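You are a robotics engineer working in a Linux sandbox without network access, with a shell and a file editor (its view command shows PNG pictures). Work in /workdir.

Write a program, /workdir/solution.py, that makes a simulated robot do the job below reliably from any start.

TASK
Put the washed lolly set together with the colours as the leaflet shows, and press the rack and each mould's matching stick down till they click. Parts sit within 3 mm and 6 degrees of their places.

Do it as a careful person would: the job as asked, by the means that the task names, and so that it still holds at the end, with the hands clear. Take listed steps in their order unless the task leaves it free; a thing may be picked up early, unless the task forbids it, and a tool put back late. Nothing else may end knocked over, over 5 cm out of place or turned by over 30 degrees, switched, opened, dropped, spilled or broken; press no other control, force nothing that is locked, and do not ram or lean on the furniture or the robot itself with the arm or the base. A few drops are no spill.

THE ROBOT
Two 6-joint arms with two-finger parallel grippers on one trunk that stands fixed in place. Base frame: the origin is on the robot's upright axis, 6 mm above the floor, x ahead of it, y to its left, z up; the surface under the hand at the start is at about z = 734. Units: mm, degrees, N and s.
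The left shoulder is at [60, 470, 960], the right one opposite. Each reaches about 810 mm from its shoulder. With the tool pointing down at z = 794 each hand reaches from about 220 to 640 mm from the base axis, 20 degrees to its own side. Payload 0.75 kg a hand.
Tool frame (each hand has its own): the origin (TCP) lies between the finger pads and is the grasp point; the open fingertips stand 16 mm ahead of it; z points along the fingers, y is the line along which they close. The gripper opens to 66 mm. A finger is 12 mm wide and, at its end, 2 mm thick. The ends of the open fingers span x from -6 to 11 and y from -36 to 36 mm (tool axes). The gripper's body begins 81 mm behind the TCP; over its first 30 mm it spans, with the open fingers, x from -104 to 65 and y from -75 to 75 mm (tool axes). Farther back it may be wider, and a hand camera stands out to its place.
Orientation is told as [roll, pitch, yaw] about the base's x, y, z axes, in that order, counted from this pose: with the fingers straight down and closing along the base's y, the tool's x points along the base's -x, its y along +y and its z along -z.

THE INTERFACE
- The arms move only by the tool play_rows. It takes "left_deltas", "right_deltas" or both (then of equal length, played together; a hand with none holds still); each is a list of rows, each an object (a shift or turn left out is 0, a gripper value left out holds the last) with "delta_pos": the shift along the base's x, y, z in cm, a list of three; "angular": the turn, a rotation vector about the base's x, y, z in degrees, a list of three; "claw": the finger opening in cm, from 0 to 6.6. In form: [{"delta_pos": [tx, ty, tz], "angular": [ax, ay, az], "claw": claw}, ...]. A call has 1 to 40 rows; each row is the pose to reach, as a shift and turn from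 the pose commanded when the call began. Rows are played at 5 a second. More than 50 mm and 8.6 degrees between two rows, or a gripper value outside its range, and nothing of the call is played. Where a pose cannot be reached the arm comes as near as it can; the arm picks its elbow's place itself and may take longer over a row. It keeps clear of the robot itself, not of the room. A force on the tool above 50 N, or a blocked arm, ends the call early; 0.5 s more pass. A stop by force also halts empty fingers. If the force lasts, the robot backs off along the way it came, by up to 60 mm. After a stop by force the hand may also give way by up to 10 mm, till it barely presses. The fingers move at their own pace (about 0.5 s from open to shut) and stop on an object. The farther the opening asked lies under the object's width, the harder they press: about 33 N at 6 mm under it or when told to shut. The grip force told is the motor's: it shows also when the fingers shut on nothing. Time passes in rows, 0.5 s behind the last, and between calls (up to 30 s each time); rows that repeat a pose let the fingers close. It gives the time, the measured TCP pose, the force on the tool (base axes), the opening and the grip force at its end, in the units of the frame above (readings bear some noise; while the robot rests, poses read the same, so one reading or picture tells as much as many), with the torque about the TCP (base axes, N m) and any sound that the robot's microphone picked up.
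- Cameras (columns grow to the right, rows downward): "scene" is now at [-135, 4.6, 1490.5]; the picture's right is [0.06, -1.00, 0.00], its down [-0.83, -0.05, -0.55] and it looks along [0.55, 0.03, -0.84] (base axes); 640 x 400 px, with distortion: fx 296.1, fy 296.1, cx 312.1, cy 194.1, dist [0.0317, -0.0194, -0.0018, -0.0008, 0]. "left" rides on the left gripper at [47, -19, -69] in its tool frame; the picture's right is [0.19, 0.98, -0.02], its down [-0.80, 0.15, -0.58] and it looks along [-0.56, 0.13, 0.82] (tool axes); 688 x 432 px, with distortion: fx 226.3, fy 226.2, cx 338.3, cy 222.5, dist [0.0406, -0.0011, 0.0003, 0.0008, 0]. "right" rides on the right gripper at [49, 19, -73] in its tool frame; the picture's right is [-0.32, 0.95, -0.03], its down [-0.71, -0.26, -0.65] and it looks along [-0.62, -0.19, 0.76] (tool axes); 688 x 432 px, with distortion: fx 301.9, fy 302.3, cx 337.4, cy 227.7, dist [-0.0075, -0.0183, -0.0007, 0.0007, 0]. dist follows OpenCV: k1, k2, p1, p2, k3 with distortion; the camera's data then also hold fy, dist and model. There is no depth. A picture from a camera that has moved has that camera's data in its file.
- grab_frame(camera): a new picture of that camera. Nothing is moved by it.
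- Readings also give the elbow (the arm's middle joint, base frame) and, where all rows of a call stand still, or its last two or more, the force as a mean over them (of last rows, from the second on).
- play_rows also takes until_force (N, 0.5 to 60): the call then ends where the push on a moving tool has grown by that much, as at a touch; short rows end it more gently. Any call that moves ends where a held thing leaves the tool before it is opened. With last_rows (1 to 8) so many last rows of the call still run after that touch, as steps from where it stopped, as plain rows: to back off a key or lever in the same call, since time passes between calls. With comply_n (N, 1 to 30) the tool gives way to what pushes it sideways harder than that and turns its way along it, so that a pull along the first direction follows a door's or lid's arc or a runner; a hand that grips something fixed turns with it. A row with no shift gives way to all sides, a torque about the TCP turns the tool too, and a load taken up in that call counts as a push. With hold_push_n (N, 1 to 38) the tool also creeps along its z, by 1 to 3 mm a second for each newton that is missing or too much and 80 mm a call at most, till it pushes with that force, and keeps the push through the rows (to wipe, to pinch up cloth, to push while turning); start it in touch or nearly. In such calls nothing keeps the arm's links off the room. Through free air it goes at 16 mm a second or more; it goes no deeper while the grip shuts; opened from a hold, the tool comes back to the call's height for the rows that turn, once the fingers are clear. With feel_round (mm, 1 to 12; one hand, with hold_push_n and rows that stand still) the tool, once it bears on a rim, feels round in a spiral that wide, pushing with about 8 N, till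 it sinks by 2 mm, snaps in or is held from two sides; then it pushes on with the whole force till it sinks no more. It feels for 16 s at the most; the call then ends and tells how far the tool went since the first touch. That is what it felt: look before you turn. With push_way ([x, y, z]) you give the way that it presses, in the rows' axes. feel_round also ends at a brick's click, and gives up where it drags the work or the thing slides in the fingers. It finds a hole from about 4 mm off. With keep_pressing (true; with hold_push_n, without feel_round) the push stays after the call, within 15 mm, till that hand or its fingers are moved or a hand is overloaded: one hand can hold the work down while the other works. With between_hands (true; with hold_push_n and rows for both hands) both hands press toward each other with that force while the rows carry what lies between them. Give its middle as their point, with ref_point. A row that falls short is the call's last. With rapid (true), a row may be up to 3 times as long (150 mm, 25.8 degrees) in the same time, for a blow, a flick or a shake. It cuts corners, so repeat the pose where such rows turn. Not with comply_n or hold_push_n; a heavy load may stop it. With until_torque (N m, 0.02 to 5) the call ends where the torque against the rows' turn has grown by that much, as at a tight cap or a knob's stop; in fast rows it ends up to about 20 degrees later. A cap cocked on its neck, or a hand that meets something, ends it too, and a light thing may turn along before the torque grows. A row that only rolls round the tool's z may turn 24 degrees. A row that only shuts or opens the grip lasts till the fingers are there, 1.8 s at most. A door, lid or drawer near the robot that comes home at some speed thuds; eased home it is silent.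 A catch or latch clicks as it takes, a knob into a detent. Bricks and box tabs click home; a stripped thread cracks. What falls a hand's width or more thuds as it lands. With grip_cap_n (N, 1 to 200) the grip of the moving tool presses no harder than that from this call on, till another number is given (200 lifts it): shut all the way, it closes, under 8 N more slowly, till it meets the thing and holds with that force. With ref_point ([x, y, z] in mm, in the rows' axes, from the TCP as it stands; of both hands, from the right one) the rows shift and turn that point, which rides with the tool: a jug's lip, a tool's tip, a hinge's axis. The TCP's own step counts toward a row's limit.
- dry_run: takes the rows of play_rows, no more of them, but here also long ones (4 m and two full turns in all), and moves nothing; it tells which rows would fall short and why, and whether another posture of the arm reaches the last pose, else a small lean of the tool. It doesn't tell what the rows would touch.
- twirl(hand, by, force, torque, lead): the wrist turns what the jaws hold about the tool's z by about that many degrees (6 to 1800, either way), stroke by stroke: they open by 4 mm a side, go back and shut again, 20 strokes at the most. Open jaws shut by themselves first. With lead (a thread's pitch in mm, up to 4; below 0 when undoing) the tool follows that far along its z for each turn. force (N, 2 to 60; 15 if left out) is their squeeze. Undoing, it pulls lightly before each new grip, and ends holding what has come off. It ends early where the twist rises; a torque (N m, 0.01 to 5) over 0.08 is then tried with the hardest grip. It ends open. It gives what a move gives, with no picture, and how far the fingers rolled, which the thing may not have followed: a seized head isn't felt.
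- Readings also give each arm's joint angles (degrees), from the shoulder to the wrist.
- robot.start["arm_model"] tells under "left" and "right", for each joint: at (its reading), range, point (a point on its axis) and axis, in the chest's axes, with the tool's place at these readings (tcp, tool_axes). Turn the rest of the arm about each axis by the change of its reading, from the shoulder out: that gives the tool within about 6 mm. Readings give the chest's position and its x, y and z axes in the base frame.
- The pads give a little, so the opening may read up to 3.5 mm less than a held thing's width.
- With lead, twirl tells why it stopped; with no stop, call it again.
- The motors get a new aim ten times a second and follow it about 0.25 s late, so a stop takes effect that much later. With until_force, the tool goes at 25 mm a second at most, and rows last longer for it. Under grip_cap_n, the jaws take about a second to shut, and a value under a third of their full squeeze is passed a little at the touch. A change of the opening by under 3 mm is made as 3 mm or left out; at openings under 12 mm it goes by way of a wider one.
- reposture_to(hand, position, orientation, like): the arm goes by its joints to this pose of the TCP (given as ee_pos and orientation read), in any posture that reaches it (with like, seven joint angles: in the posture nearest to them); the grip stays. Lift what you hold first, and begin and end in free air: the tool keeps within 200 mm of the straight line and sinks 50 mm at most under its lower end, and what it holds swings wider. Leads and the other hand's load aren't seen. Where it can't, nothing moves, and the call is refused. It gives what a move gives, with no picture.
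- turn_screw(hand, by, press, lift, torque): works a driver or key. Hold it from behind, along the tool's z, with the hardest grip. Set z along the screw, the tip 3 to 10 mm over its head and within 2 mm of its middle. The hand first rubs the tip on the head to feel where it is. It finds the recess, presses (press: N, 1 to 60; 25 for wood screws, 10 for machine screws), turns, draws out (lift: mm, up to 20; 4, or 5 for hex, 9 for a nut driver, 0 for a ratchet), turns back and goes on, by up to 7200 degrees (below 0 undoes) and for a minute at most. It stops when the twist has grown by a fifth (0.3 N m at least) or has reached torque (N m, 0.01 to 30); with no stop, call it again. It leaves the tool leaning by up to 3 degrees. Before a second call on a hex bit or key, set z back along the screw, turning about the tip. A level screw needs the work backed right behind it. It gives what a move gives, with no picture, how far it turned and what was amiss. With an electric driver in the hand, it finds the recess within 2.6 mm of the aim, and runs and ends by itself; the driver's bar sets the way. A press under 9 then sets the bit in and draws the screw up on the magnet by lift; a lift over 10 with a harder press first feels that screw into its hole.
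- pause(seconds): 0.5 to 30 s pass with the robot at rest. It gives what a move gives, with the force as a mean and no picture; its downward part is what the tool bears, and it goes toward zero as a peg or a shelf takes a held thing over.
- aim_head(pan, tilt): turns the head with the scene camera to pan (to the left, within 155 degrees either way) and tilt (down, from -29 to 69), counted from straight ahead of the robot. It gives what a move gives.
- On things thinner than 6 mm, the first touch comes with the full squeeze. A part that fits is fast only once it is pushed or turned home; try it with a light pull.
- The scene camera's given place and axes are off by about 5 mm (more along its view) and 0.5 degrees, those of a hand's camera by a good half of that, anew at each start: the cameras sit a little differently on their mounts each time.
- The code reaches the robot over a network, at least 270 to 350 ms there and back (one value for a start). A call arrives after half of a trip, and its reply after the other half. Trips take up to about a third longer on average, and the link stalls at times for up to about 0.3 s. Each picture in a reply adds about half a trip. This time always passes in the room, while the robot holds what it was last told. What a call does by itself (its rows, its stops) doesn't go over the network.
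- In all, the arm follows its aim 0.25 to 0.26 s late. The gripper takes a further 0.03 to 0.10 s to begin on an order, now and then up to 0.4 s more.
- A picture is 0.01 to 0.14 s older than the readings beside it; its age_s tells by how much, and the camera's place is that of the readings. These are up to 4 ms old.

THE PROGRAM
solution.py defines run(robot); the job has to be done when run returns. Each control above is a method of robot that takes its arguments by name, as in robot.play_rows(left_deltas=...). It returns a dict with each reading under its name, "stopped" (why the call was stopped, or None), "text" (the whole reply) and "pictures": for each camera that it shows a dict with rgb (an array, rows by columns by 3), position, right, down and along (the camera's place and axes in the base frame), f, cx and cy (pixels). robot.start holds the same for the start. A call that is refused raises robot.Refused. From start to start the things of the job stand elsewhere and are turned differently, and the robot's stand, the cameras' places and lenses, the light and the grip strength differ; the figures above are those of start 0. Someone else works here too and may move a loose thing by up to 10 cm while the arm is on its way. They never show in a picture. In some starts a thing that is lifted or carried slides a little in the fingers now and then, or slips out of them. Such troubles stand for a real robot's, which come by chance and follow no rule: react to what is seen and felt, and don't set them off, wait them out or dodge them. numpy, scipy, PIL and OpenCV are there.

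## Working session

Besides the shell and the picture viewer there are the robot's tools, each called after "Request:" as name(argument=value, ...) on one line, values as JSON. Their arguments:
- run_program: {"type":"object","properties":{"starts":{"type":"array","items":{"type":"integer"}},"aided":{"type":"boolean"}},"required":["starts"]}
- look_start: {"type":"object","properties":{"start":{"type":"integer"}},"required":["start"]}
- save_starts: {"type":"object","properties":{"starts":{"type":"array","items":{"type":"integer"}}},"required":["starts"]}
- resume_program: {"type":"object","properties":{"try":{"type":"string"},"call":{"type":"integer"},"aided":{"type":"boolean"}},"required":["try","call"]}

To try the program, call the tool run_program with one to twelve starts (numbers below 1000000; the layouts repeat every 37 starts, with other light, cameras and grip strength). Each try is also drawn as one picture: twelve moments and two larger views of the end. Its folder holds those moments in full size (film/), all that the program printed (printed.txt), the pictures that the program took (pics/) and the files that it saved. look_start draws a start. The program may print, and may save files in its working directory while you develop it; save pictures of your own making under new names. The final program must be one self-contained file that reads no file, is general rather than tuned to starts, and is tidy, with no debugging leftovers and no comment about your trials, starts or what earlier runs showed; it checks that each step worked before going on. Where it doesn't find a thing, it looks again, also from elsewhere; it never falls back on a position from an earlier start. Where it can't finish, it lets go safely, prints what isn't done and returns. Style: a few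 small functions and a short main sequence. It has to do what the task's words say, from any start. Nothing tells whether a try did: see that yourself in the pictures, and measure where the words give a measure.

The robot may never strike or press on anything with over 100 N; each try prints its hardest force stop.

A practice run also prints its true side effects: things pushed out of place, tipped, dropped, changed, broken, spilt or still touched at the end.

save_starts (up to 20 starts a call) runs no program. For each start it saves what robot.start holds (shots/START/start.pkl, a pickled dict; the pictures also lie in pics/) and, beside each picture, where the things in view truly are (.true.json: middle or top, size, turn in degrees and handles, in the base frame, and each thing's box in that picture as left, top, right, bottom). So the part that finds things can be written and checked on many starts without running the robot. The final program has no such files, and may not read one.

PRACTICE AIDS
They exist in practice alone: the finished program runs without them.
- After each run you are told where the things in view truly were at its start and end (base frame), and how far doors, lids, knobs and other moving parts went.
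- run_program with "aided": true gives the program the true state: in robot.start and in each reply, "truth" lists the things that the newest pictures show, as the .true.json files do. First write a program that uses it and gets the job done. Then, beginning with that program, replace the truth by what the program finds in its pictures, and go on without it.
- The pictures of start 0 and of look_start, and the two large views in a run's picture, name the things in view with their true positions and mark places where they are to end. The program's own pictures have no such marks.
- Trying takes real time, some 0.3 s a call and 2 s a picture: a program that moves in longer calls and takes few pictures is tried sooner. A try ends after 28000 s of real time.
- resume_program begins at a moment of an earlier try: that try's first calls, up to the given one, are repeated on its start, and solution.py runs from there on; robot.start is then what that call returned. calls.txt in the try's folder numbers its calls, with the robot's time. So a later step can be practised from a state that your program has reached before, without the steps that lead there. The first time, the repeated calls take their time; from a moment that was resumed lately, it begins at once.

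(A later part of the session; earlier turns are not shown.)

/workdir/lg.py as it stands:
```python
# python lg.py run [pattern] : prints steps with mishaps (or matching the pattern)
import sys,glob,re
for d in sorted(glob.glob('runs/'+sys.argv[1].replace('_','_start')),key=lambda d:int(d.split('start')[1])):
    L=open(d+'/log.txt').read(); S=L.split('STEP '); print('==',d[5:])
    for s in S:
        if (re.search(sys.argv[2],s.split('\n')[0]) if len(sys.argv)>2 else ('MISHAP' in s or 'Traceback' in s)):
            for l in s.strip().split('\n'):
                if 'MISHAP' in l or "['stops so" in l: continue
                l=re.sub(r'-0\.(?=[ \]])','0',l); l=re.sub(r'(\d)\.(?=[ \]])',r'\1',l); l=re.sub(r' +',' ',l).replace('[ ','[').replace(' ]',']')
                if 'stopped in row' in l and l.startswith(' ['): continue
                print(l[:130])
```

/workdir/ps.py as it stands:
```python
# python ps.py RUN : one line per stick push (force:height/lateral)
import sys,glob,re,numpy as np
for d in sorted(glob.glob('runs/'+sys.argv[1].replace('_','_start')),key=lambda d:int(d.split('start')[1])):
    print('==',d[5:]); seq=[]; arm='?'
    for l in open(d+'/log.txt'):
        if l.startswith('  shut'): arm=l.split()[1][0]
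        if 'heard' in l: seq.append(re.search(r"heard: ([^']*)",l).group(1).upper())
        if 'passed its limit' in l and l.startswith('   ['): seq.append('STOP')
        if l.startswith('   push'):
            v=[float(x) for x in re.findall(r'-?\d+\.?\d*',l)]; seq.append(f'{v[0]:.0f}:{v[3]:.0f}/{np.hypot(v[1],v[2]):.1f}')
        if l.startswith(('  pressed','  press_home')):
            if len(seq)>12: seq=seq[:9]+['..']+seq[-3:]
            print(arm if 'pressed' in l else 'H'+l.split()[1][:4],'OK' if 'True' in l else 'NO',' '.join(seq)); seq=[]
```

Request:
run_program(starts=[9,14,28,29,32,38,49,50,59,63])

```text
start 9: the program ran to its end; ended at 1442 s after 659 calls; force stops 0; side effects: none; picture: runs/032_start9/film.png
truly, at the start (base frame, mm): lolly stand middle [563.0, -59.0, 775.0], turned -114.0 degrees; purple lolly mould middle [575.0, 123.0, 775.0], turned -106.0 degrees; yellow lolly mould middle [601.0, 189.0, 775.0], turned 115.0 degrees; orange lolly mould middle [411.0, 256.0, 775.0], turned -68.0 degrees; green lolly mould middle [655.0, 64.0, 775.0], turned 75.0 degrees; blue lolly mould middle [384.0, 147.0, 775.0], turned -145.0 degrees; red lolly mould middle [479.0, 225.0, 775.0], turned 30.0 degrees; lolly rack middle [397.0, -17.0, 754.0], turned -119.0 degrees; purple lolly stick middle [273.0, -314.0, 761.0], turned 69.0 degrees; yellow lolly stick middle [562.0, -261.0, 761.0], turned -96.0 degrees; orange lolly stick middle [289.0, -199.0, 761.0], turned -26.0 degrees; green lolly stick middle [557.0, -331.0, 761.0], turned -108.0 degrees; blue lolly stick middle [451.0, -199.0, 761.0], turned 54.0 degrees; red lolly stick middle [473.0, -365.0, 761.0], turned 54.0 degrees; green pump head middle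 [404.0, 376.0, 752.0], turned -51.0 degrees; pump collar middle [525.0, 325.0, 758.0], turned 71.0 degrees
truly, at the end (base frame, mm): lolly stand middle [397.0, -22.0, 775.0], turned -92.0 degrees; purple lolly mould middle [371.0, 35.0, 782.0], turned -92.0 degrees; yellow lolly mould middle [369.0, -20.0, 782.0], turned 88.0 degrees; orange lolly mould middle [368.0, -76.0, 782.0], turned 88.0 degrees; green lolly mould middle [428.0, 33.0, 782.0], turned 88.0 degrees; blue lolly mould middle [424.0, -22.0, 782.0], turned 89.0 degrees; red lolly mould middle [423.0, -78.0, 782.0], turned -92.0 degrees; lolly rack middle [397.0, -22.0, 810.0], turned -92.0 degrees; purple lolly stick middle [371.0, 36.0, 807.0], turned -93.0 degrees; yellow lolly stick middle [369.0, -19.0, 807.0], turned -93.0 degrees; orange lolly stick middle [367.0, -77.0, 807.0], turned -93.0 degrees; green lolly stick middle [428.0, 33.0, 807.0], turned -92.0 degrees; blue lolly stick middle [424.0, -22.0, 808.0], turned -94.0 degrees; red lolly stick middle [423.0, -77.0, 808.0], turned 88.0 degrees; green pump head middle [404.0, 376.0, 752.0], turned -51.0 degrees; crank grip middle [449.0, -436.0, 755.0], turned 66.0 degrees
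MB 346 real 1986 cpu 247 mishaps 1 The lolly set is put together.

start 14: the program ran to its end; ended at 1413 s after 673 calls; force stops 0; side effects: lo stand hangs over the edge; picture: runs/032_start14/film.png
truly, at the start (base frame, mm): lolly stand middle [597.0, -67.0, 770.0], turned -92.0 degrees; purple lolly mould middle [359.0, 104.0, 770.0], turned 13.0 degrees; yellow lolly mould middle [584.0, 192.0, 770.0], turned 174.0 degrees; orange lolly mould middle [484.0, 256.0, 770.0], turned -23.0 degrees; green lolly mould middle [680.0, 188.0, 770.0], turned -69.0 degrees; blue lolly mould middle [414.0, 174.0, 770.0], turned 112.0 degrees; red lolly mould middle [542.0, 120.0, 770.0], turned -159.0 degrees; lolly rack middle [430.0, -60.0, 748.0], turned -104.0 degrees; purple lolly stick middle [412.0, -307.0, 783.0], turned -22.0 degrees; yellow lolly stick middle [476.0, 97.0, 755.0], turned -5.0 degrees; orange lolly stick middle [354.0, -184.0, 754.0], turned -168.0 degrees; green lolly stick middle [328.0, -329.0, 755.0], turned -48.0 degrees; blue lolly stick middle [667.0, -227.0, 755.0], turned -72.0 degrees; red lolly stick middle [663.0, -322.0, 755.0], turned 154.0 degrees; green pump head middle [371.0, 311.0, 745.0], turned -108.0 degrees; stick block middle [493.0, -280.0, 750.0], turned -99.0 degrees
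truly, at the end (base frame, mm): lolly stand middle [351.0, -65.0, 770.0], turned -92.0 degrees; purple lolly mould middle [324.0, -3.0, 778.0], turned 89.0 degrees; yellow lolly mould middle [322.0, -64.0, 778.0], turned 88.0 degrees; orange lolly mould middle [319.0, -123.0, 778.0], turned -93.0 degrees; green lolly mould middle [384.0, -5.0, 778.0], turned -90.0 degrees; blue lolly mould middle [381.0, -66.0, 778.0], turned -92.0 degrees; red lolly mould middle [379.0, -125.0, 778.0], turned 88.0 degrees; lolly rack middle [351.0, -65.0, 808.0], turned -92.0 degrees; purple lolly stick middle [324.0, -3.0, 806.0], turned 87.0 degrees; yellow lolly stick middle [322.0, -64.0, 806.0], turned 88.0 degrees; orange lolly stick middle [319.0, -123.0, 806.0], turned -92.0 degrees; green lolly stick middle [384.0, -5.0, 805.0], turned 88.0 degrees; blue lolly stick middle [381.0, -65.0, 806.0], turned -92.0 degrees; red lolly stick middle [379.0, -125.0, 806.0], turned 89.0 degrees; pump collar middle [452.0, 405.0, 750.0], turned 86.0 degrees; drip grid middle [405.0, 555.0, 745.0], turned -75.0 degrees
MB 341 real 1795 cpu 202 mishaps 0 The lolly set is put together.

start 28: the program ran to its end; ended at 1292 s after 609 calls; force stops 0; side effects: none; picture: runs/032_start28/film.png
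truly, at the start (base frame, mm): lolly stand middle [504.0, -57.0, 781.0], turned 81.0 degrees; green lolly mould middle [554.0, 86.0, 780.0], turned 94.0 degrees; purple lolly mould middle [389.0, 139.0, 780.0], turned -9.0 degrees; red lolly mould middle [414.0, 223.0, 780.0], turned 45.0 degrees; orange lolly mould middle [510.0, 196.0, 780.0], turned 28.0 degrees; yellow lolly mould middle [690.0, 128.0, 780.0], turned 165.0 degrees; blue lolly mould middle [477.0, 123.0, 780.0], turned 42.0 degrees; lolly rack middle [347.0, -31.0, 759.0], turned -106.0 degrees; green lolly stick middle [469.0, -213.0, 766.0], turned -107.0 degrees; purple lolly stick middle [320.0, -296.0, 793.0], turned -6.0 degrees; red lolly stick middle [583.0, -379.0, 766.0], turned -94.0 degrees; orange lolly stick middle [224.0, -295.0, 766.0], turned -93.0 degrees; yellow lolly stick middle [377.0, -359.0, 766.0], turned 68.0 degrees; blue lolly stick middle [563.0, -271.0, 766.0], turned -17.0 degrees; stick block middle [400.0, -280.0, 761.0], turned -107.0 degrees; pump collar middle [505.0, 282.0, 762.0], turned 26.0 degrees
truly, at the end (base frame, mm): lolly stand middle [353.0, -42.0, 781.0], turned 82.0 degrees; green lolly mould middle [331.0, 20.0, 788.0], turned 82.0 degrees; purple lolly mould middle [324.0, -39.0, 788.0], turned 83.0 degrees; red lolly mould middle [316.0, -96.0, 788.0], turned -97.0 degrees; orange lolly mould middle [388.0, 10.0, 788.0], turned -97.0 degrees; yellow lolly mould middle [381.0, -47.0, 788.0], turned 83.0 degrees; blue lolly mould middle [373.0, -103.0, 788.0], turned -97.0 degrees; lolly rack middle [353.0, -42.0, 817.0], turned -98.0 degrees; green lolly stick middle [332.0, 20.0, 814.0], turned -98.0 degrees; purple lolly stick middle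 [324.0, -39.0, 814.0], turned 83.0 degrees; red lolly stick middle [315.0, -96.0, 814.0], turned 82.0 degrees; orange lolly stick middle [388.0, 11.0, 814.0], turned 82.0 degrees; yellow lolly stick middle [381.0, -46.0, 814.0], turned 83.0 degrees; blue lolly stick middle [373.0, -103.0, 814.0], turned 82.0 degrees; crank grip middle [372.0, -499.0, 761.0], turned 102.0 degrees; drive plate middle [273.0, -544.0, 775.0], turned -104.0 degrees
MB 345 real 1755 cpu 208 mishaps 1 The lolly set is put together.

start 29: the program ran to its end; ended at 1140 s after 524 calls; force stops 0; side effects: none; picture: runs/032_start29/film.png
truly, at the start (base frame, mm): lolly stand middle [544.0, 46.0, 770.0], turned 98.0 degrees; blue lolly mould middle [547.0, 208.0, 769.0], turned 31.0 degrees; yellow lolly mould middle [487.0, 358.0, 769.0], turned 5.0 degrees; purple lolly mould middle [576.0, 289.0, 769.0], turned -2.0 degrees; green lolly mould middle [320.0, 311.0, 769.0], turned -178.0 degrees; red lolly mould middle [391.0, 293.0, 769.0], turned 133.0 degrees; orange lolly mould middle [340.0, 245.0, 769.0], turned 45.0 degrees; lolly rack middle [364.0, 43.0, 746.0], turned -92.0 degrees; blue lolly stick middle [461.0, -154.0, 783.0], turned -104.0 degrees; yellow lolly stick middle [334.0, -118.0, 754.0], turned -77.0 degrees; purple lolly stick middle [314.0, -222.0, 754.0], turned 8.0 degrees; green lolly stick middle [554.0, -247.0, 769.0], turned 6.0 degrees; red lolly stick middle [472.0, -236.0, 783.0], turned 156.0 degrees; orange lolly stick middle [616.0, -157.0, 754.0], turned 163.0 degrees; stick block middle [466.0, -196.0, 748.0], turned -84.0 degrees; green pump head middle [293.0, 382.0, 743.0], turned -97.0 degrees
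truly, at the end (base frame, mm): lolly stand middle [351.0, 62.0, 770.0], turned 92.0 degrees; blue lolly mould middle [319.0, 123.0, 778.0], turned 92.0 degrees; yellow lolly mould middle [321.0, 60.0, 778.0], turned -88.0 degrees; purple lolly mould middle [322.0, 0.0, 778.0], turned -88.0 degrees; green lolly mould middle [381.0, 125.0, 778.0], turned 92.0 degrees; red lolly mould middle [383.0, 63.0, 778.0], turned -88.0 degrees; orange lolly mould middle [386.0, -1.0, 778.0], turned 92.0 degrees; lolly rack middle [351.0, 62.0, 809.0], turned -88.0 degrees; blue lolly stick middle [319.0, 123.0, 806.0], turned -88.0 degrees; yellow lolly stick middle [321.0, 60.0, 806.0], turned 92.0 degrees; purple lolly stick middle [322.0, 0.0, 806.0], turned 92.0 degrees; green lolly stick middle [381.0, 125.0, 806.0], turned 91.0 degrees; red lolly stick middle [383.0, 63.0, 806.0], turned -88.0 degrees; orange lolly stick middle [386.0, -1.0, 806.0], turned 92.0 degrees; pump collar middle [359.0, 516.0, 748.0], turned 55.0 degrees; pump collar middle [366.0, 417.0, 748.0], turned 109.0 degrees
MB 349 real 1486 cpu 214 mishaps 0 The lolly set is put together.

start 32: the program ran to its end; ended at 1210 s after 550 calls; force stops 0; side effects: none; picture: runs/032_start32/film.png
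truly, at the start (base frame, mm): lolly stand middle [555.0, -18.0, 782.0], turned -86.0 degrees; purple lolly mould middle [329.0, 196.0, 781.0], turned 171.0 degrees; yellow lolly mould middle [390.0, 254.0, 781.0], turned 174.0 degrees; green lolly mould middle [623.0, 308.0, 781.0], turned 25.0 degrees; red lolly mould middle [401.0, 172.0, 781.0], turned 162.0 degrees; orange lolly mould middle [560.0, 179.0, 781.0], turned 119.0 degrees; blue lolly mould middle [458.0, 176.0, 781.0], turned 86.0 degrees; lolly rack middle [401.0, -3.0, 760.0], turned -81.0 degrees; purple lolly stick middle [312.0, -264.0, 767.0], turned -44.0 degrees; yellow lolly stick middle [306.0, -177.0, 767.0], turned -116.0 degrees; green lolly stick middle [530.0, -309.0, 767.0], turned -113.0 degrees; red lolly stick middle [620.0, -253.0, 767.0], turned -141.0 degrees; orange lolly stick middle [452.0, -265.0, 794.0], turned -47.0 degrees; blue lolly stick middle [583.0, -202.0, 767.0], turned -13.0 degrees; pump collar middle [437.0, 331.0, 763.0], turned 74.0 degrees; green pump head middle [348.0, 336.0, 758.0], turned -54.0 degrees
truly, at the end (base frame, mm): lolly stand middle [356.0, -2.0, 782.0], turned -91.0 degrees; purple lolly mould middle [329.0, 56.0, 789.0], turned 90.0 degrees; yellow lolly mould middle [327.0, -2.0, 789.0], turned -90.0 degrees; green lolly mould middle [325.0, -60.0, 789.0], turned -90.0 degrees; red lolly mould middle [386.0, 56.0, 789.0], turned -90.0 degrees; orange lolly mould middle [386.0, -1.0, 789.0], turned 89.0 degrees; blue lolly mould middle [385.0, -60.0, 789.0], turned 89.0 degrees; lolly rack middle [356.0, -2.0, 818.0], turned -91.0 degrees; purple lolly stick middle [329.0, 57.0, 816.0], turned 90.0 degrees; yellow lolly stick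 middle [327.0, -3.0, 816.0], turned 91.0 degrees; green lolly stick middle [325.0, -60.0, 816.0], turned 89.0 degrees; red lolly stick middle [386.0, 56.0, 815.0], turned 89.0 degrees; orange lolly stick middle [386.0, -2.0, 816.0], turned 89.0 degrees; blue lolly stick middle [385.0, -59.0, 815.0], turned -91.0 degrees; pump collar middle [364.0, 475.0, 763.0], turned 48.0 degrees; drive plate middle [397.0, -483.0, 776.0], turned -55.0 degrees
MB 345 real 1808 cpu 271 mishaps 1 The lolly set is put together.

start 38: the simulator could not run this start; take another

start 49: the program ran to its end; ended at 1390 s after 647 calls; force stops 0; side effects: none; picture: runs/032_start49/film.png
truly, at the start (base frame, mm): lolly stand middle [552.0, 136.0, 768.0], turned -102.0 degrees; purple lolly mould middle [366.0, 403.0, 767.0], turned 137.0 degrees; yellow lolly mould middle [426.0, 359.0, 767.0], turned 132.0 degrees; red lolly mould middle [628.0, 340.0, 767.0], turned -171.0 degrees; blue lolly mould middle [455.0, 278.0, 767.0], turned 22.0 degrees; orange lolly mould middle [345.0, 308.0, 767.0], turned 126.0 degrees; green lolly mould middle [604.0, 279.0, 767.0], turned -12.0 degrees; lolly rack middle [367.0, 124.0, 746.0], turned 100.0 degrees; purple lolly stick middle [332.0, -53.0, 753.0], turned -56.0 degrees; yellow lolly stick middle [400.0, -30.0, 753.0], turned 153.0 degrees; red lolly stick middle [676.0, -142.0, 753.0], turned 159.0 degrees; blue lolly stick middle [539.0, -11.0, 753.0], turned -100.0 degrees; orange lolly stick middle [579.0, -172.0, 753.0], turned -53.0 degrees; green lolly stick middle [637.0, -59.0, 753.0], turned -49.0 degrees; pump collar middle [435.0, 433.0, 749.0], turned 102.0 degrees; pump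 barrel middle [570.0, 492.0, 788.0], turned -116.0 degrees
truly, at the end (base frame, mm): lolly stand middle [357.0, 98.0, 768.0], turned -89.0 degrees; purple lolly mould middle [327.0, 155.0, 775.0], turned 92.0 degrees; yellow lolly mould middle [327.0, 97.0, 775.0], turned 92.0 degrees; red lolly mould middle [328.0, 39.0, 775.0], turned 94.0 degrees; blue lolly mould middle [385.0, 156.0, 775.0], turned -89.0 degrees; orange lolly mould middle [386.0, 99.0, 775.0], turned -89.0 degrees; green lolly mould middle [387.0, 40.0, 775.0], turned -89.0 degrees; lolly rack middle [357.0, 98.0, 805.0], turned 91.0 degrees; purple lolly stick middle [327.0, 155.0, 802.0], turned 90.0 degrees; yellow lolly stick middle [327.0, 97.0, 802.0], turned -88.0 degrees; red lolly stick middle [328.0, 39.0, 802.0], turned 90.0 degrees; blue lolly stick middle [385.0, 155.0, 802.0], turned -89.0 degrees; orange lolly stick middle [386.0, 98.0, 802.0], turned 91.0 degrees; green lolly stick middle [386.0, 40.0, 802.0], turned 92.0 degrees; green pump head middle [339.0, 551.0, 744.0], turned -24.0 degrees; pump collar middle [435.0, 433.0, 749.0], turned 102.0 degrees
MB 320 real 1721 cpu 228 mishaps 4 The lolly set is put together.

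start 50: the program ran to its end; ended at 1461 s after 600 calls; force stops 0; side effects: none; picture: runs/032_start50/film.png
truly, at the start (base frame, mm): lolly stand middle [550.0, 47.0, 776.0], turned -93.0 degrees; yellow lolly mould middle [590.0, 305.0, 775.0], turned 132.0 degrees; green lolly mould middle [594.0, 230.0, 775.0], turned -96.0 degrees; red lolly mould middle [508.0, 315.0, 775.0], turned 7.0 degrees; purple lolly mould middle [386.0, 295.0, 775.0], turned 37.0 degrees; orange lolly mould middle [451.0, 245.0, 775.0], turned 12.0 degrees; blue lolly mould middle [686.0, 253.0, 775.0], turned 33.0 degrees; lolly rack middle [369.0, 70.0, 752.0], turned -95.0 degrees; yellow lolly stick middle [262.0, -227.0, 760.0], turned -109.0 degrees; green lolly stick middle [366.0, -111.0, 760.0], turned -20.0 degrees; red lolly stick middle [559.0, -162.0, 760.0], turned 42.0 degrees; purple lolly stick middle [566.0, -291.0, 760.0], turned -99.0 degrees; orange lolly stick middle [592.0, -214.0, 760.0], turned -42.0 degrees; blue lolly stick middle [530.0, -100.0, 766.0], turned -165.0 degrees; stick block middle [425.0, -194.0, 799.0], turned 81.0 degrees; pump collar middle [438.0, 348.0, 754.0], turned 116.0 degrees
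truly, at the end (base frame, mm): lolly stand middle [357.0, 1.0, 776.0], turned -90.0 degrees; yellow lolly mould middle [326.0, 64.0, 784.0], turned 91.0 degrees; green lolly mould middle [326.0, 0.0, 784.0], turned -89.0 degrees; red lolly mould middle [327.0, -64.0, 784.0], turned 90.0 degrees; purple lolly mould middle [390.0, 64.0, 784.0], turned -90.0 degrees; orange lolly mould middle [388.0, 1.0, 784.0], turned 91.0 degrees; blue lolly mould middle [390.0, -63.0, 784.0], turned -94.0 degrees; lolly rack middle [357.0, 1.0, 816.0], turned -90.0 degrees; yellow lolly stick middle [326.0, 64.0, 813.0], turned -89.0 degrees; green lolly stick middle [326.0, 0.0, 813.0], turned -90.0 degrees; red lolly stick middle [327.0, -64.0, 813.0], turned -90.0 degrees; purple lolly stick middle [390.0, 64.0, 813.0], turned -90.0 degrees; orange lolly stick middle [388.0, 1.0, 813.0], turned -89.0 degrees; blue lolly stick middle [390.0, -63.0, 813.0], turned -90.0 degrees; green pump head middle [340.0, 451.0, 748.0], turned -66.0 degrees; drive plate middle [359.0, -519.0, 766.0], turned -133.0 degrees
MB 342 real 1789 cpu 271 mishaps 1 The lolly set is put together.

start 59: the program ran to its end; ended at 1410 s after 622 calls; force stops 0; side effects: lo green stick is still touched; picture: runs/032_start59/film.png
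truly, at the start (base frame, mm): lolly stand middle [514.0, -10.0, 775.0], turned -169.0 degrees; blue lolly mould middle [563.0, 139.0, 775.0], turned 155.0 degrees; yellow lolly mould middle [495.0, 135.0, 775.0], turned 111.0 degrees; purple lolly mould middle [334.0, 226.0, 775.0], turned -55.0 degrees; green lolly mould middle [406.0, 130.0, 775.0], turned -23.0 degrees; red lolly mould middle [642.0, 194.0, 775.0], turned -43.0 degrees; orange lolly mould middle [285.0, 169.0, 775.0], turned 105.0 degrees; lolly rack middle [320.0, -44.0, 751.0], turned 95.0 degrees; blue lolly stick middle [618.0, -255.0, 759.0], turned 11.0 degrees; yellow lolly stick middle [326.0, -336.0, 759.0], turned -26.0 degrees; purple lolly stick middle [307.0, -223.0, 760.0], turned -85.0 degrees; green lolly stick middle [516.0, -219.0, 759.0], turned -80.0 degrees; red lolly stick middle [633.0, -151.0, 757.0], turned 134.0 degrees; orange lolly stick middle [532.0, -141.0, 759.0], turned -151.0 degrees; stick block middle [464.0, -320.0, 754.0], turned -87.0 degrees; pump collar middle [409.0, 212.0, 753.0], turned 77.0 degrees
truly, at the end (base frame, mm): lolly stand middle [374.0, -27.0, 775.0], turned -168.0 degrees; blue lolly mould middle [431.0, 17.0, 784.0], turned -168.0 degrees; yellow lolly mould middle [368.0, 4.0, 784.0], turned -164.0 degrees; purple lolly mould middle [305.0, -9.0, 784.0], turned -167.0 degrees; green lolly mould middle [444.0, -44.0, 784.0], turned 11.0 degrees; red lolly mould middle [382.0, -58.0, 784.0], turned -167.0 degrees; orange lolly mould middle [319.0, -72.0, 784.0], turned 11.0 degrees; lolly rack middle [374.0, -27.0, 816.0], turned 12.0 degrees; blue lolly stick middle [431.0, 17.0, 812.0], turned 12.0 degrees; yellow lolly stick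 middle [368.0, 4.0, 812.0], turned 11.0 degrees; purple lolly stick middle [305.0, -9.0, 812.0], turned 12.0 degrees; green lolly stick middle [442.0, -38.0, 895.0], turned -166.0 degrees; red lolly stick middle [382.0, -58.0, 812.0], turned -169.0 degrees; orange lolly stick middle [319.0, -72.0, 812.0], turned 9.0 degrees; stick block middle [464.0, -320.0, 754.0], turned -87.0 degrees; pump collar middle [409.0, 212.0, 753.0], turned 77.0 degrees
  r = _umath_linalg.det(a, signature=signature)
CRASH cipy.spatial._ckdtree.cKDTree.__init__
ValueError: data must be finite, check for nan or inf values

MB 371 real 1630 cpu 196 mishaps 4 ValueError: data must be finite, check for nan or inf values

start 63: the program ran to its end; ended at 1533 s after 683 calls; force stops 0; side effects: none; picture: runs/032_start63/film.png
truly, at the start (base frame, mm): lolly stand middle [565.0, 9.0, 781.0], turned -14.0 degrees; yellow lolly mould middle [373.0, 327.0, 780.0], turned -8.0 degrees; green lolly mould middle [701.0, 193.0, 780.0], turned 167.0 degrees; red lolly mould middle [621.0, 192.0, 780.0], turned -142.0 degrees; purple lolly mould middle [485.0, 227.0, 780.0], turned 167.0 degrees; orange lolly mould middle [543.0, 207.0, 780.0], turned 81.0 degrees; blue lolly mould middle [405.0, 240.0, 780.0], turned 71.0 degrees; lolly rack middle [368.0, 18.0, 758.0], turned -102.0 degrees; yellow lolly stick middle [401.0, -329.0, 766.0], turned 64.0 degrees; green lolly stick middle [500.0, -141.0, 766.0], turned 46.0 degrees; red lolly stick middle [532.0, -298.0, 766.0], turned -35.0 degrees; purple lolly stick middle [243.0, -261.0, 766.0], turned -139.0 degrees; orange lolly stick middle [282.0, -159.0, 766.0], turned -62.0 degrees; blue lolly stick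 middle [596.0, -127.0, 766.0], turned -59.0 degrees; stick block middle [405.0, -233.0, 803.0], turned -103.0 degrees; crank grip middle [430.0, -400.0, 759.0], turned 105.0 degrees
truly, at the end (base frame, mm): lolly stand middle [388.0, -6.0, 781.0], turned -3.0 degrees; yellow lolly mould middle [328.0, -33.0, 788.0], turned 179.0 degrees; green lolly mould middle [386.0, -35.0, 788.0], turned 179.0 degrees; red lolly mould middle [446.0, -37.0, 788.0], turned 177.0 degrees; purple lolly mould middle [330.0, 26.0, 788.0], turned -2.0 degrees; orange lolly mould middle [388.0, 25.0, 788.0], turned -2.0 degrees; blue lolly mould middle [449.0, 22.0, 788.0], turned -2.0 degrees; lolly rack middle [388.0, -6.0, 818.0], turned 178.0 degrees; yellow lolly stick middle [327.0, -33.0, 815.0], turned -1.0 degrees; green lolly stick middle [385.0, -35.0, 816.0], turned -1.0 degrees; red lolly stick middle [445.0, -37.0, 816.0], turned 178.0 degrees; purple lolly stick middle [330.0, 26.0, 815.0], turned -3.0 degrees; orange lolly stick middle [388.0, 25.0, 815.0], turned -2.0 degrees; blue lolly stick middle [449.0, 22.0, 816.0], turned -2.0 degrees; vacuum flask middle [529.0, -451.0, 878.0], turned -127.0 degrees; drive plate middle [250.0, -454.0, 775.0], turned -104.0 degrees
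MB 347 real 2055 cpu 284 mishaps 3 The lolly set is put together.
```

```bash
cd /workdir; python lg.py 032_59 | grep -v '^ push' | cut -c1-150; python ps.py '032_*' | awk '{print $1,$2}' | tr '\n' ' '
```

```text
== 032_start59
put_in red stick 399 908.1
 pick red stick right 31.2 1591 [0.6 0 -0.8 615.2 -155.1 766.3]
 see red stick 1 0.94 [-0.6 0.1 0.5 0 0.3 0] 401
 see red stick 1 0.93 [0.1 0 -0.1 0 0 0] 403
 shut right red stick 7.0 8.3 0 [1 -0.5 0.1 0 0 -0.4] 408 929.4
 meet 16.7 1159 [0.5 0.9 -0.1]
 see red stick 2 0.86 [0.1 -0.6 0 2.4 -0.5 -0.6] 414
 see red stick 3 0.83 [0.2 0 0.1 0 0.1 -0.1] 416
 shut left red stick 11.4 12.8 0 [-0.7 0.3 0.3 0.2 0 0.1] 418 956.1
 ROUTE left 0.4 420
 see rack 2 0.94 [-0.3 1.1 0 0 0 -0.2] 425
 see red stick 2 0.94 [1.7 0.4 0.5 0.2 -1.9 0.1] 425
 LAG left [-0.3 0.4 -10.9] 2 [6.2 -10.2 2.8] 426
 LAG left [-0.1 -1.7 15.6] 1 [-0.4 1.6 -4] 427
something is in the left hand's way
 LAG left [-0.5 -1.4 9.4] 2 [0.4 -1.7 1.8] 430
 see rack 2 0.94 [0 0.1 0 0 0 -0.1] 433
 see red stick 2 0.91 [-0.6 -0.5 0.1 -0.2 0.4 0] 433
 [450 t1013.0] None ['heard: snap']
 pressed True [-0.3 0.2 1.6 0.1 0.7 -0.6] [0.5 -2.9 4]
 see rack 2 0.97 [0 -0.7 0 0 0 0.3] 455
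 see red stick 2 1.0 [-0.5 0.2 -0.2 0 0 0] 455
SEATED red stick [-0.6 1.1 1.5 0.1 0.7 -0.9] 455 1017.7
put_in green stick 539 1191.7
 pick green stick right 36.2 1849 [0.4 -0.1 -0.9 530.3 -208 773.7]
 see green stick 1 0.98 [0.1 0 0 0 0.3 -0.1] 542
 see green stick 1 0.91 [0.1 0 0.1 0 0 0] 544
 shut right green stick 7.0 8.2 0 [0.1 -0.1 -0.4 -0.3 -0.4 0] 546 1217.5
 meet 25.0 6 [-0.6 0.2 0.7]
 ROUTE right 0.16 547
 see green stick 2 0.83 [-0.4 -0.8 -0.4 -0.2 -0.2 2.3] 552
 see green stick 3 0.83 [-0.2 0 0 0.2 -0.2 0.1] 554
 shut left green stick 11.8 12.8 0 [1 2.2 -2.7 -0.3 0.7 -0.1] 563 1261.5
 ROUTE left 0.4 565
 see rack 2 0.76 [0 0.4 0 0 0 0.3] 571
 see green stick 2 0.46 [4.8 1.1 -1.6 0.5 -2.5 -1.3] 571
the green stick is not where it was
 search green stick [441.1 -37.6 888.6] 3 0.85 [0 0 1 448 -24.9 888.5] 579
the green stick can't be put down as it is held
 meet 36.9 959 [-0.2 1 0.1]
 see green stick 2 0.15 [-0.7 1.4 1.6 -1.6 -5.1 0.5] 585
the green stick is not where it was
 search green stick [413.3 0.3 937.6] 3 0.88 [-0.2 1 0.2 426.2 0 936.3] 593
 meet 36.0 1727 [0.7 0.7 0.4]
 see green stick 2 0.79 [0.6 0.5 0.7 0.2 -0.5 0.3] 597
 see green stick 3 0.83 [0 -0.1 0.2 0.1 0.1 0] 599
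 shut right green stick 6.8 8.2 0 [-0.4 -0.2 -1 0 -0.2 -0.2] 601 1353.4
 meet 26.9 1158 [-0.5 0.9 0.1]
 see green stick 2 0.84 [0 -1.5 -0.3 0.2 0.3 -2.8] 607
 see green stick 3 0.83 [0 0 0 0.1 0 0] 609
 shut left green stick 11.4 12.8 0 [1.2 0 -0.3 0.2 1.1 -0.1] 613 1379.8
 ROUTE left 0.4 615
 LAG left [-3.1 0.3 -10.4] 46 [4.3 -8 0.8] 618
 see rack 2 0.8 [0.1 0.3 0 0 0 0] 621
 see green stick 2 0.44 [-2.5 -0.7 -1.4 -0.9 2.8 -1.1] 621
withdraw 622 1409.8
 ROUTE left 0.4 622
Traceback (most recent call last):
 File "solution.py", line 1880, in run
 fill(bench, [stick for stick, mould in zip(bench.sticks, bench.moulds) if mould.placed])
 ~~~~^^^^^^^^^^^^^^^^^^^^^^^^^^^^^^^^^^^^^^^^^^^^^^^^^^^^^^^^^^^^^^^^^^^^^^^^^^^^^^^^^^^^
 File "solution.py", line 1859, in fill
 attempt(bench, put_in, waiting.pop(0))
 ~~~~~~~^^^^^^^^^^^^^^^^^^^^^^^^^^^^^^^
 File "solution.py", line 1788, in attempt
 step(bench, *parts)
 ~~~~^^^^^^^^^^^^^^^
 File "solution.py", line 1671, in put_in
 (lower_mould if part.kind is bench.mould else push_stick)(bench, arm, part)
 ~~~~~~~~~~~~~~~~~~~~~~~~~~~~~~~~~~~~~~~~~~~~~~~~~~~~~~~~~^^^^^^^^^^^^^^^^^^
 File "solution.py", line 1644, in push_stick
 seat = line_up(bench, arm, 62 * bench.scale, (2, 2, 3, 1.5, 1.5, 2))
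 File "solution.py", line 1570, in line_up
 arm.slide(goal @ inv(arm.hold), 6)
 ~~~~~~~~~^^^^^^^^^^^^^^^^^^^^^^^^^
 File "solution.py", line 789, in slide
 self.follow(self.joints_for(between(self.pose, goal, eased(rows))), touching)
 ~~~~~~~~~~~^^^^^^^^^^^^^^^^^^^^^^^^^^^^^^^^^^^^^^^^^^^^^^^^^^^^^^^^^^^^^^^^^^
 File "solution.py", line 773, in follow
 if apart(self.pose, self.pose_for(path[-1]))[0] > 9: print(' LAG', self.name, self.pose[:3, 3] - self.pose_for(path[-1])[:3, 3], 
 ~~~~~^^^^^^^^^^^^^^^^^^^^^^^^^^^^^^^^^^^^
 File "solution.py", line 50, in apart
 step = untwist(inv(a) @ b)
 File "solution.py", line 45, in untwist
 return np.r_[pose[:3, 3], Rotation.from_matrix(pose[:3, :3]).as_rotvec(degrees=True)]
 ~~~~~~~~~~~~~~~~~~~~^^^^^^^^^^^^^^
 File "scipy/spatial/transform/_rotation.pyx", line 1159, in scipy.spatial.transform._rotation.Rotation.from_matrix
numpy.linalg.LinAlgError: SVD did not converge

During handling of the above exception, another exception occurred:

Traceback (most recent call last):
 File "solution.py", line 1940, in run
 try: _run(REC)
 ~~~~^^^^^
 File "solution.py", line 1883, in run
 attempt(bench, withdraw)
 ~~~~~~~^^^^^^^^^^^^^^^^^
 File "solution.py", line 1788, in attempt
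 step(bench, *parts)
 ~~~~^^^^^^^^^^^^^^^
 File "solution.py", line 986, in withdraw
 travel(bench, arm, arm.rest)
 ~~~~~~^^^^^^^^^^^^^^^^^^^^^^
 File "solution.py", line 975, in travel
 way = clear_route(bench, arm.other, arm.other.rest)
 File "solution.py", line 962, in clear_route
 if (lack := shortfall(bench, arm, route)) < least:
 ~~~~~~~~~^^^^^^^^^^^^^^^^^^^
 File "solution.py", line 945, in shortfall
 places, gaps = route_gaps(bench, arm, route)
 ~~~~~~~~~~^^^^^^^^^^^^^^^^^^^
 File "solution.py", line 940, in route_gaps
 return balls[..., :3], np.array([*bench.gaps(balls, [arm.load]), gaps_between(balls, arm.other.balls()) - 10])
 ~~~~~~~~~~^^^^^^^^^^^^^^^^^^^
 File "solution.py", line 929, in gaps
 for tree in (cKDTree(self.points(without)), self.clutter))
 ~~~~~~~^^^^^^^^^^^^^^^^^^^^^^
 File "scipy/spatial/_ckdtree.pyx", line 560, in scipy.spatial._ckdtree.cKDTree.__init__
ValueError: data must be finite, check for nan or inf values
== 032_start9 Hrack OK l OK l OK l OK l OK l OK l NO r OK == 032_start14 Hrack OK r OK l OK l OK r OK l OK l OK == 032_start28 Hrack OK r OK l OK l OK l OK l OK l OK == 032_start29 Hrack OK r OK r OK r OK l OK l OK l OK == 032_start32 Hrack OK r OK l OK l OK l OK l OK l OK == 032_start49 Hrack OK l OK l OK r OK l OK l OK r OK == 032_start50 Hrack OK l OK l OK l OK l OK l OK l OK == 032_start59 Hrack OK l OK l OK l OK l OK l OK == 032_start63 Hrack OK l OK l OK l OK l OK l OK l OK 
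```

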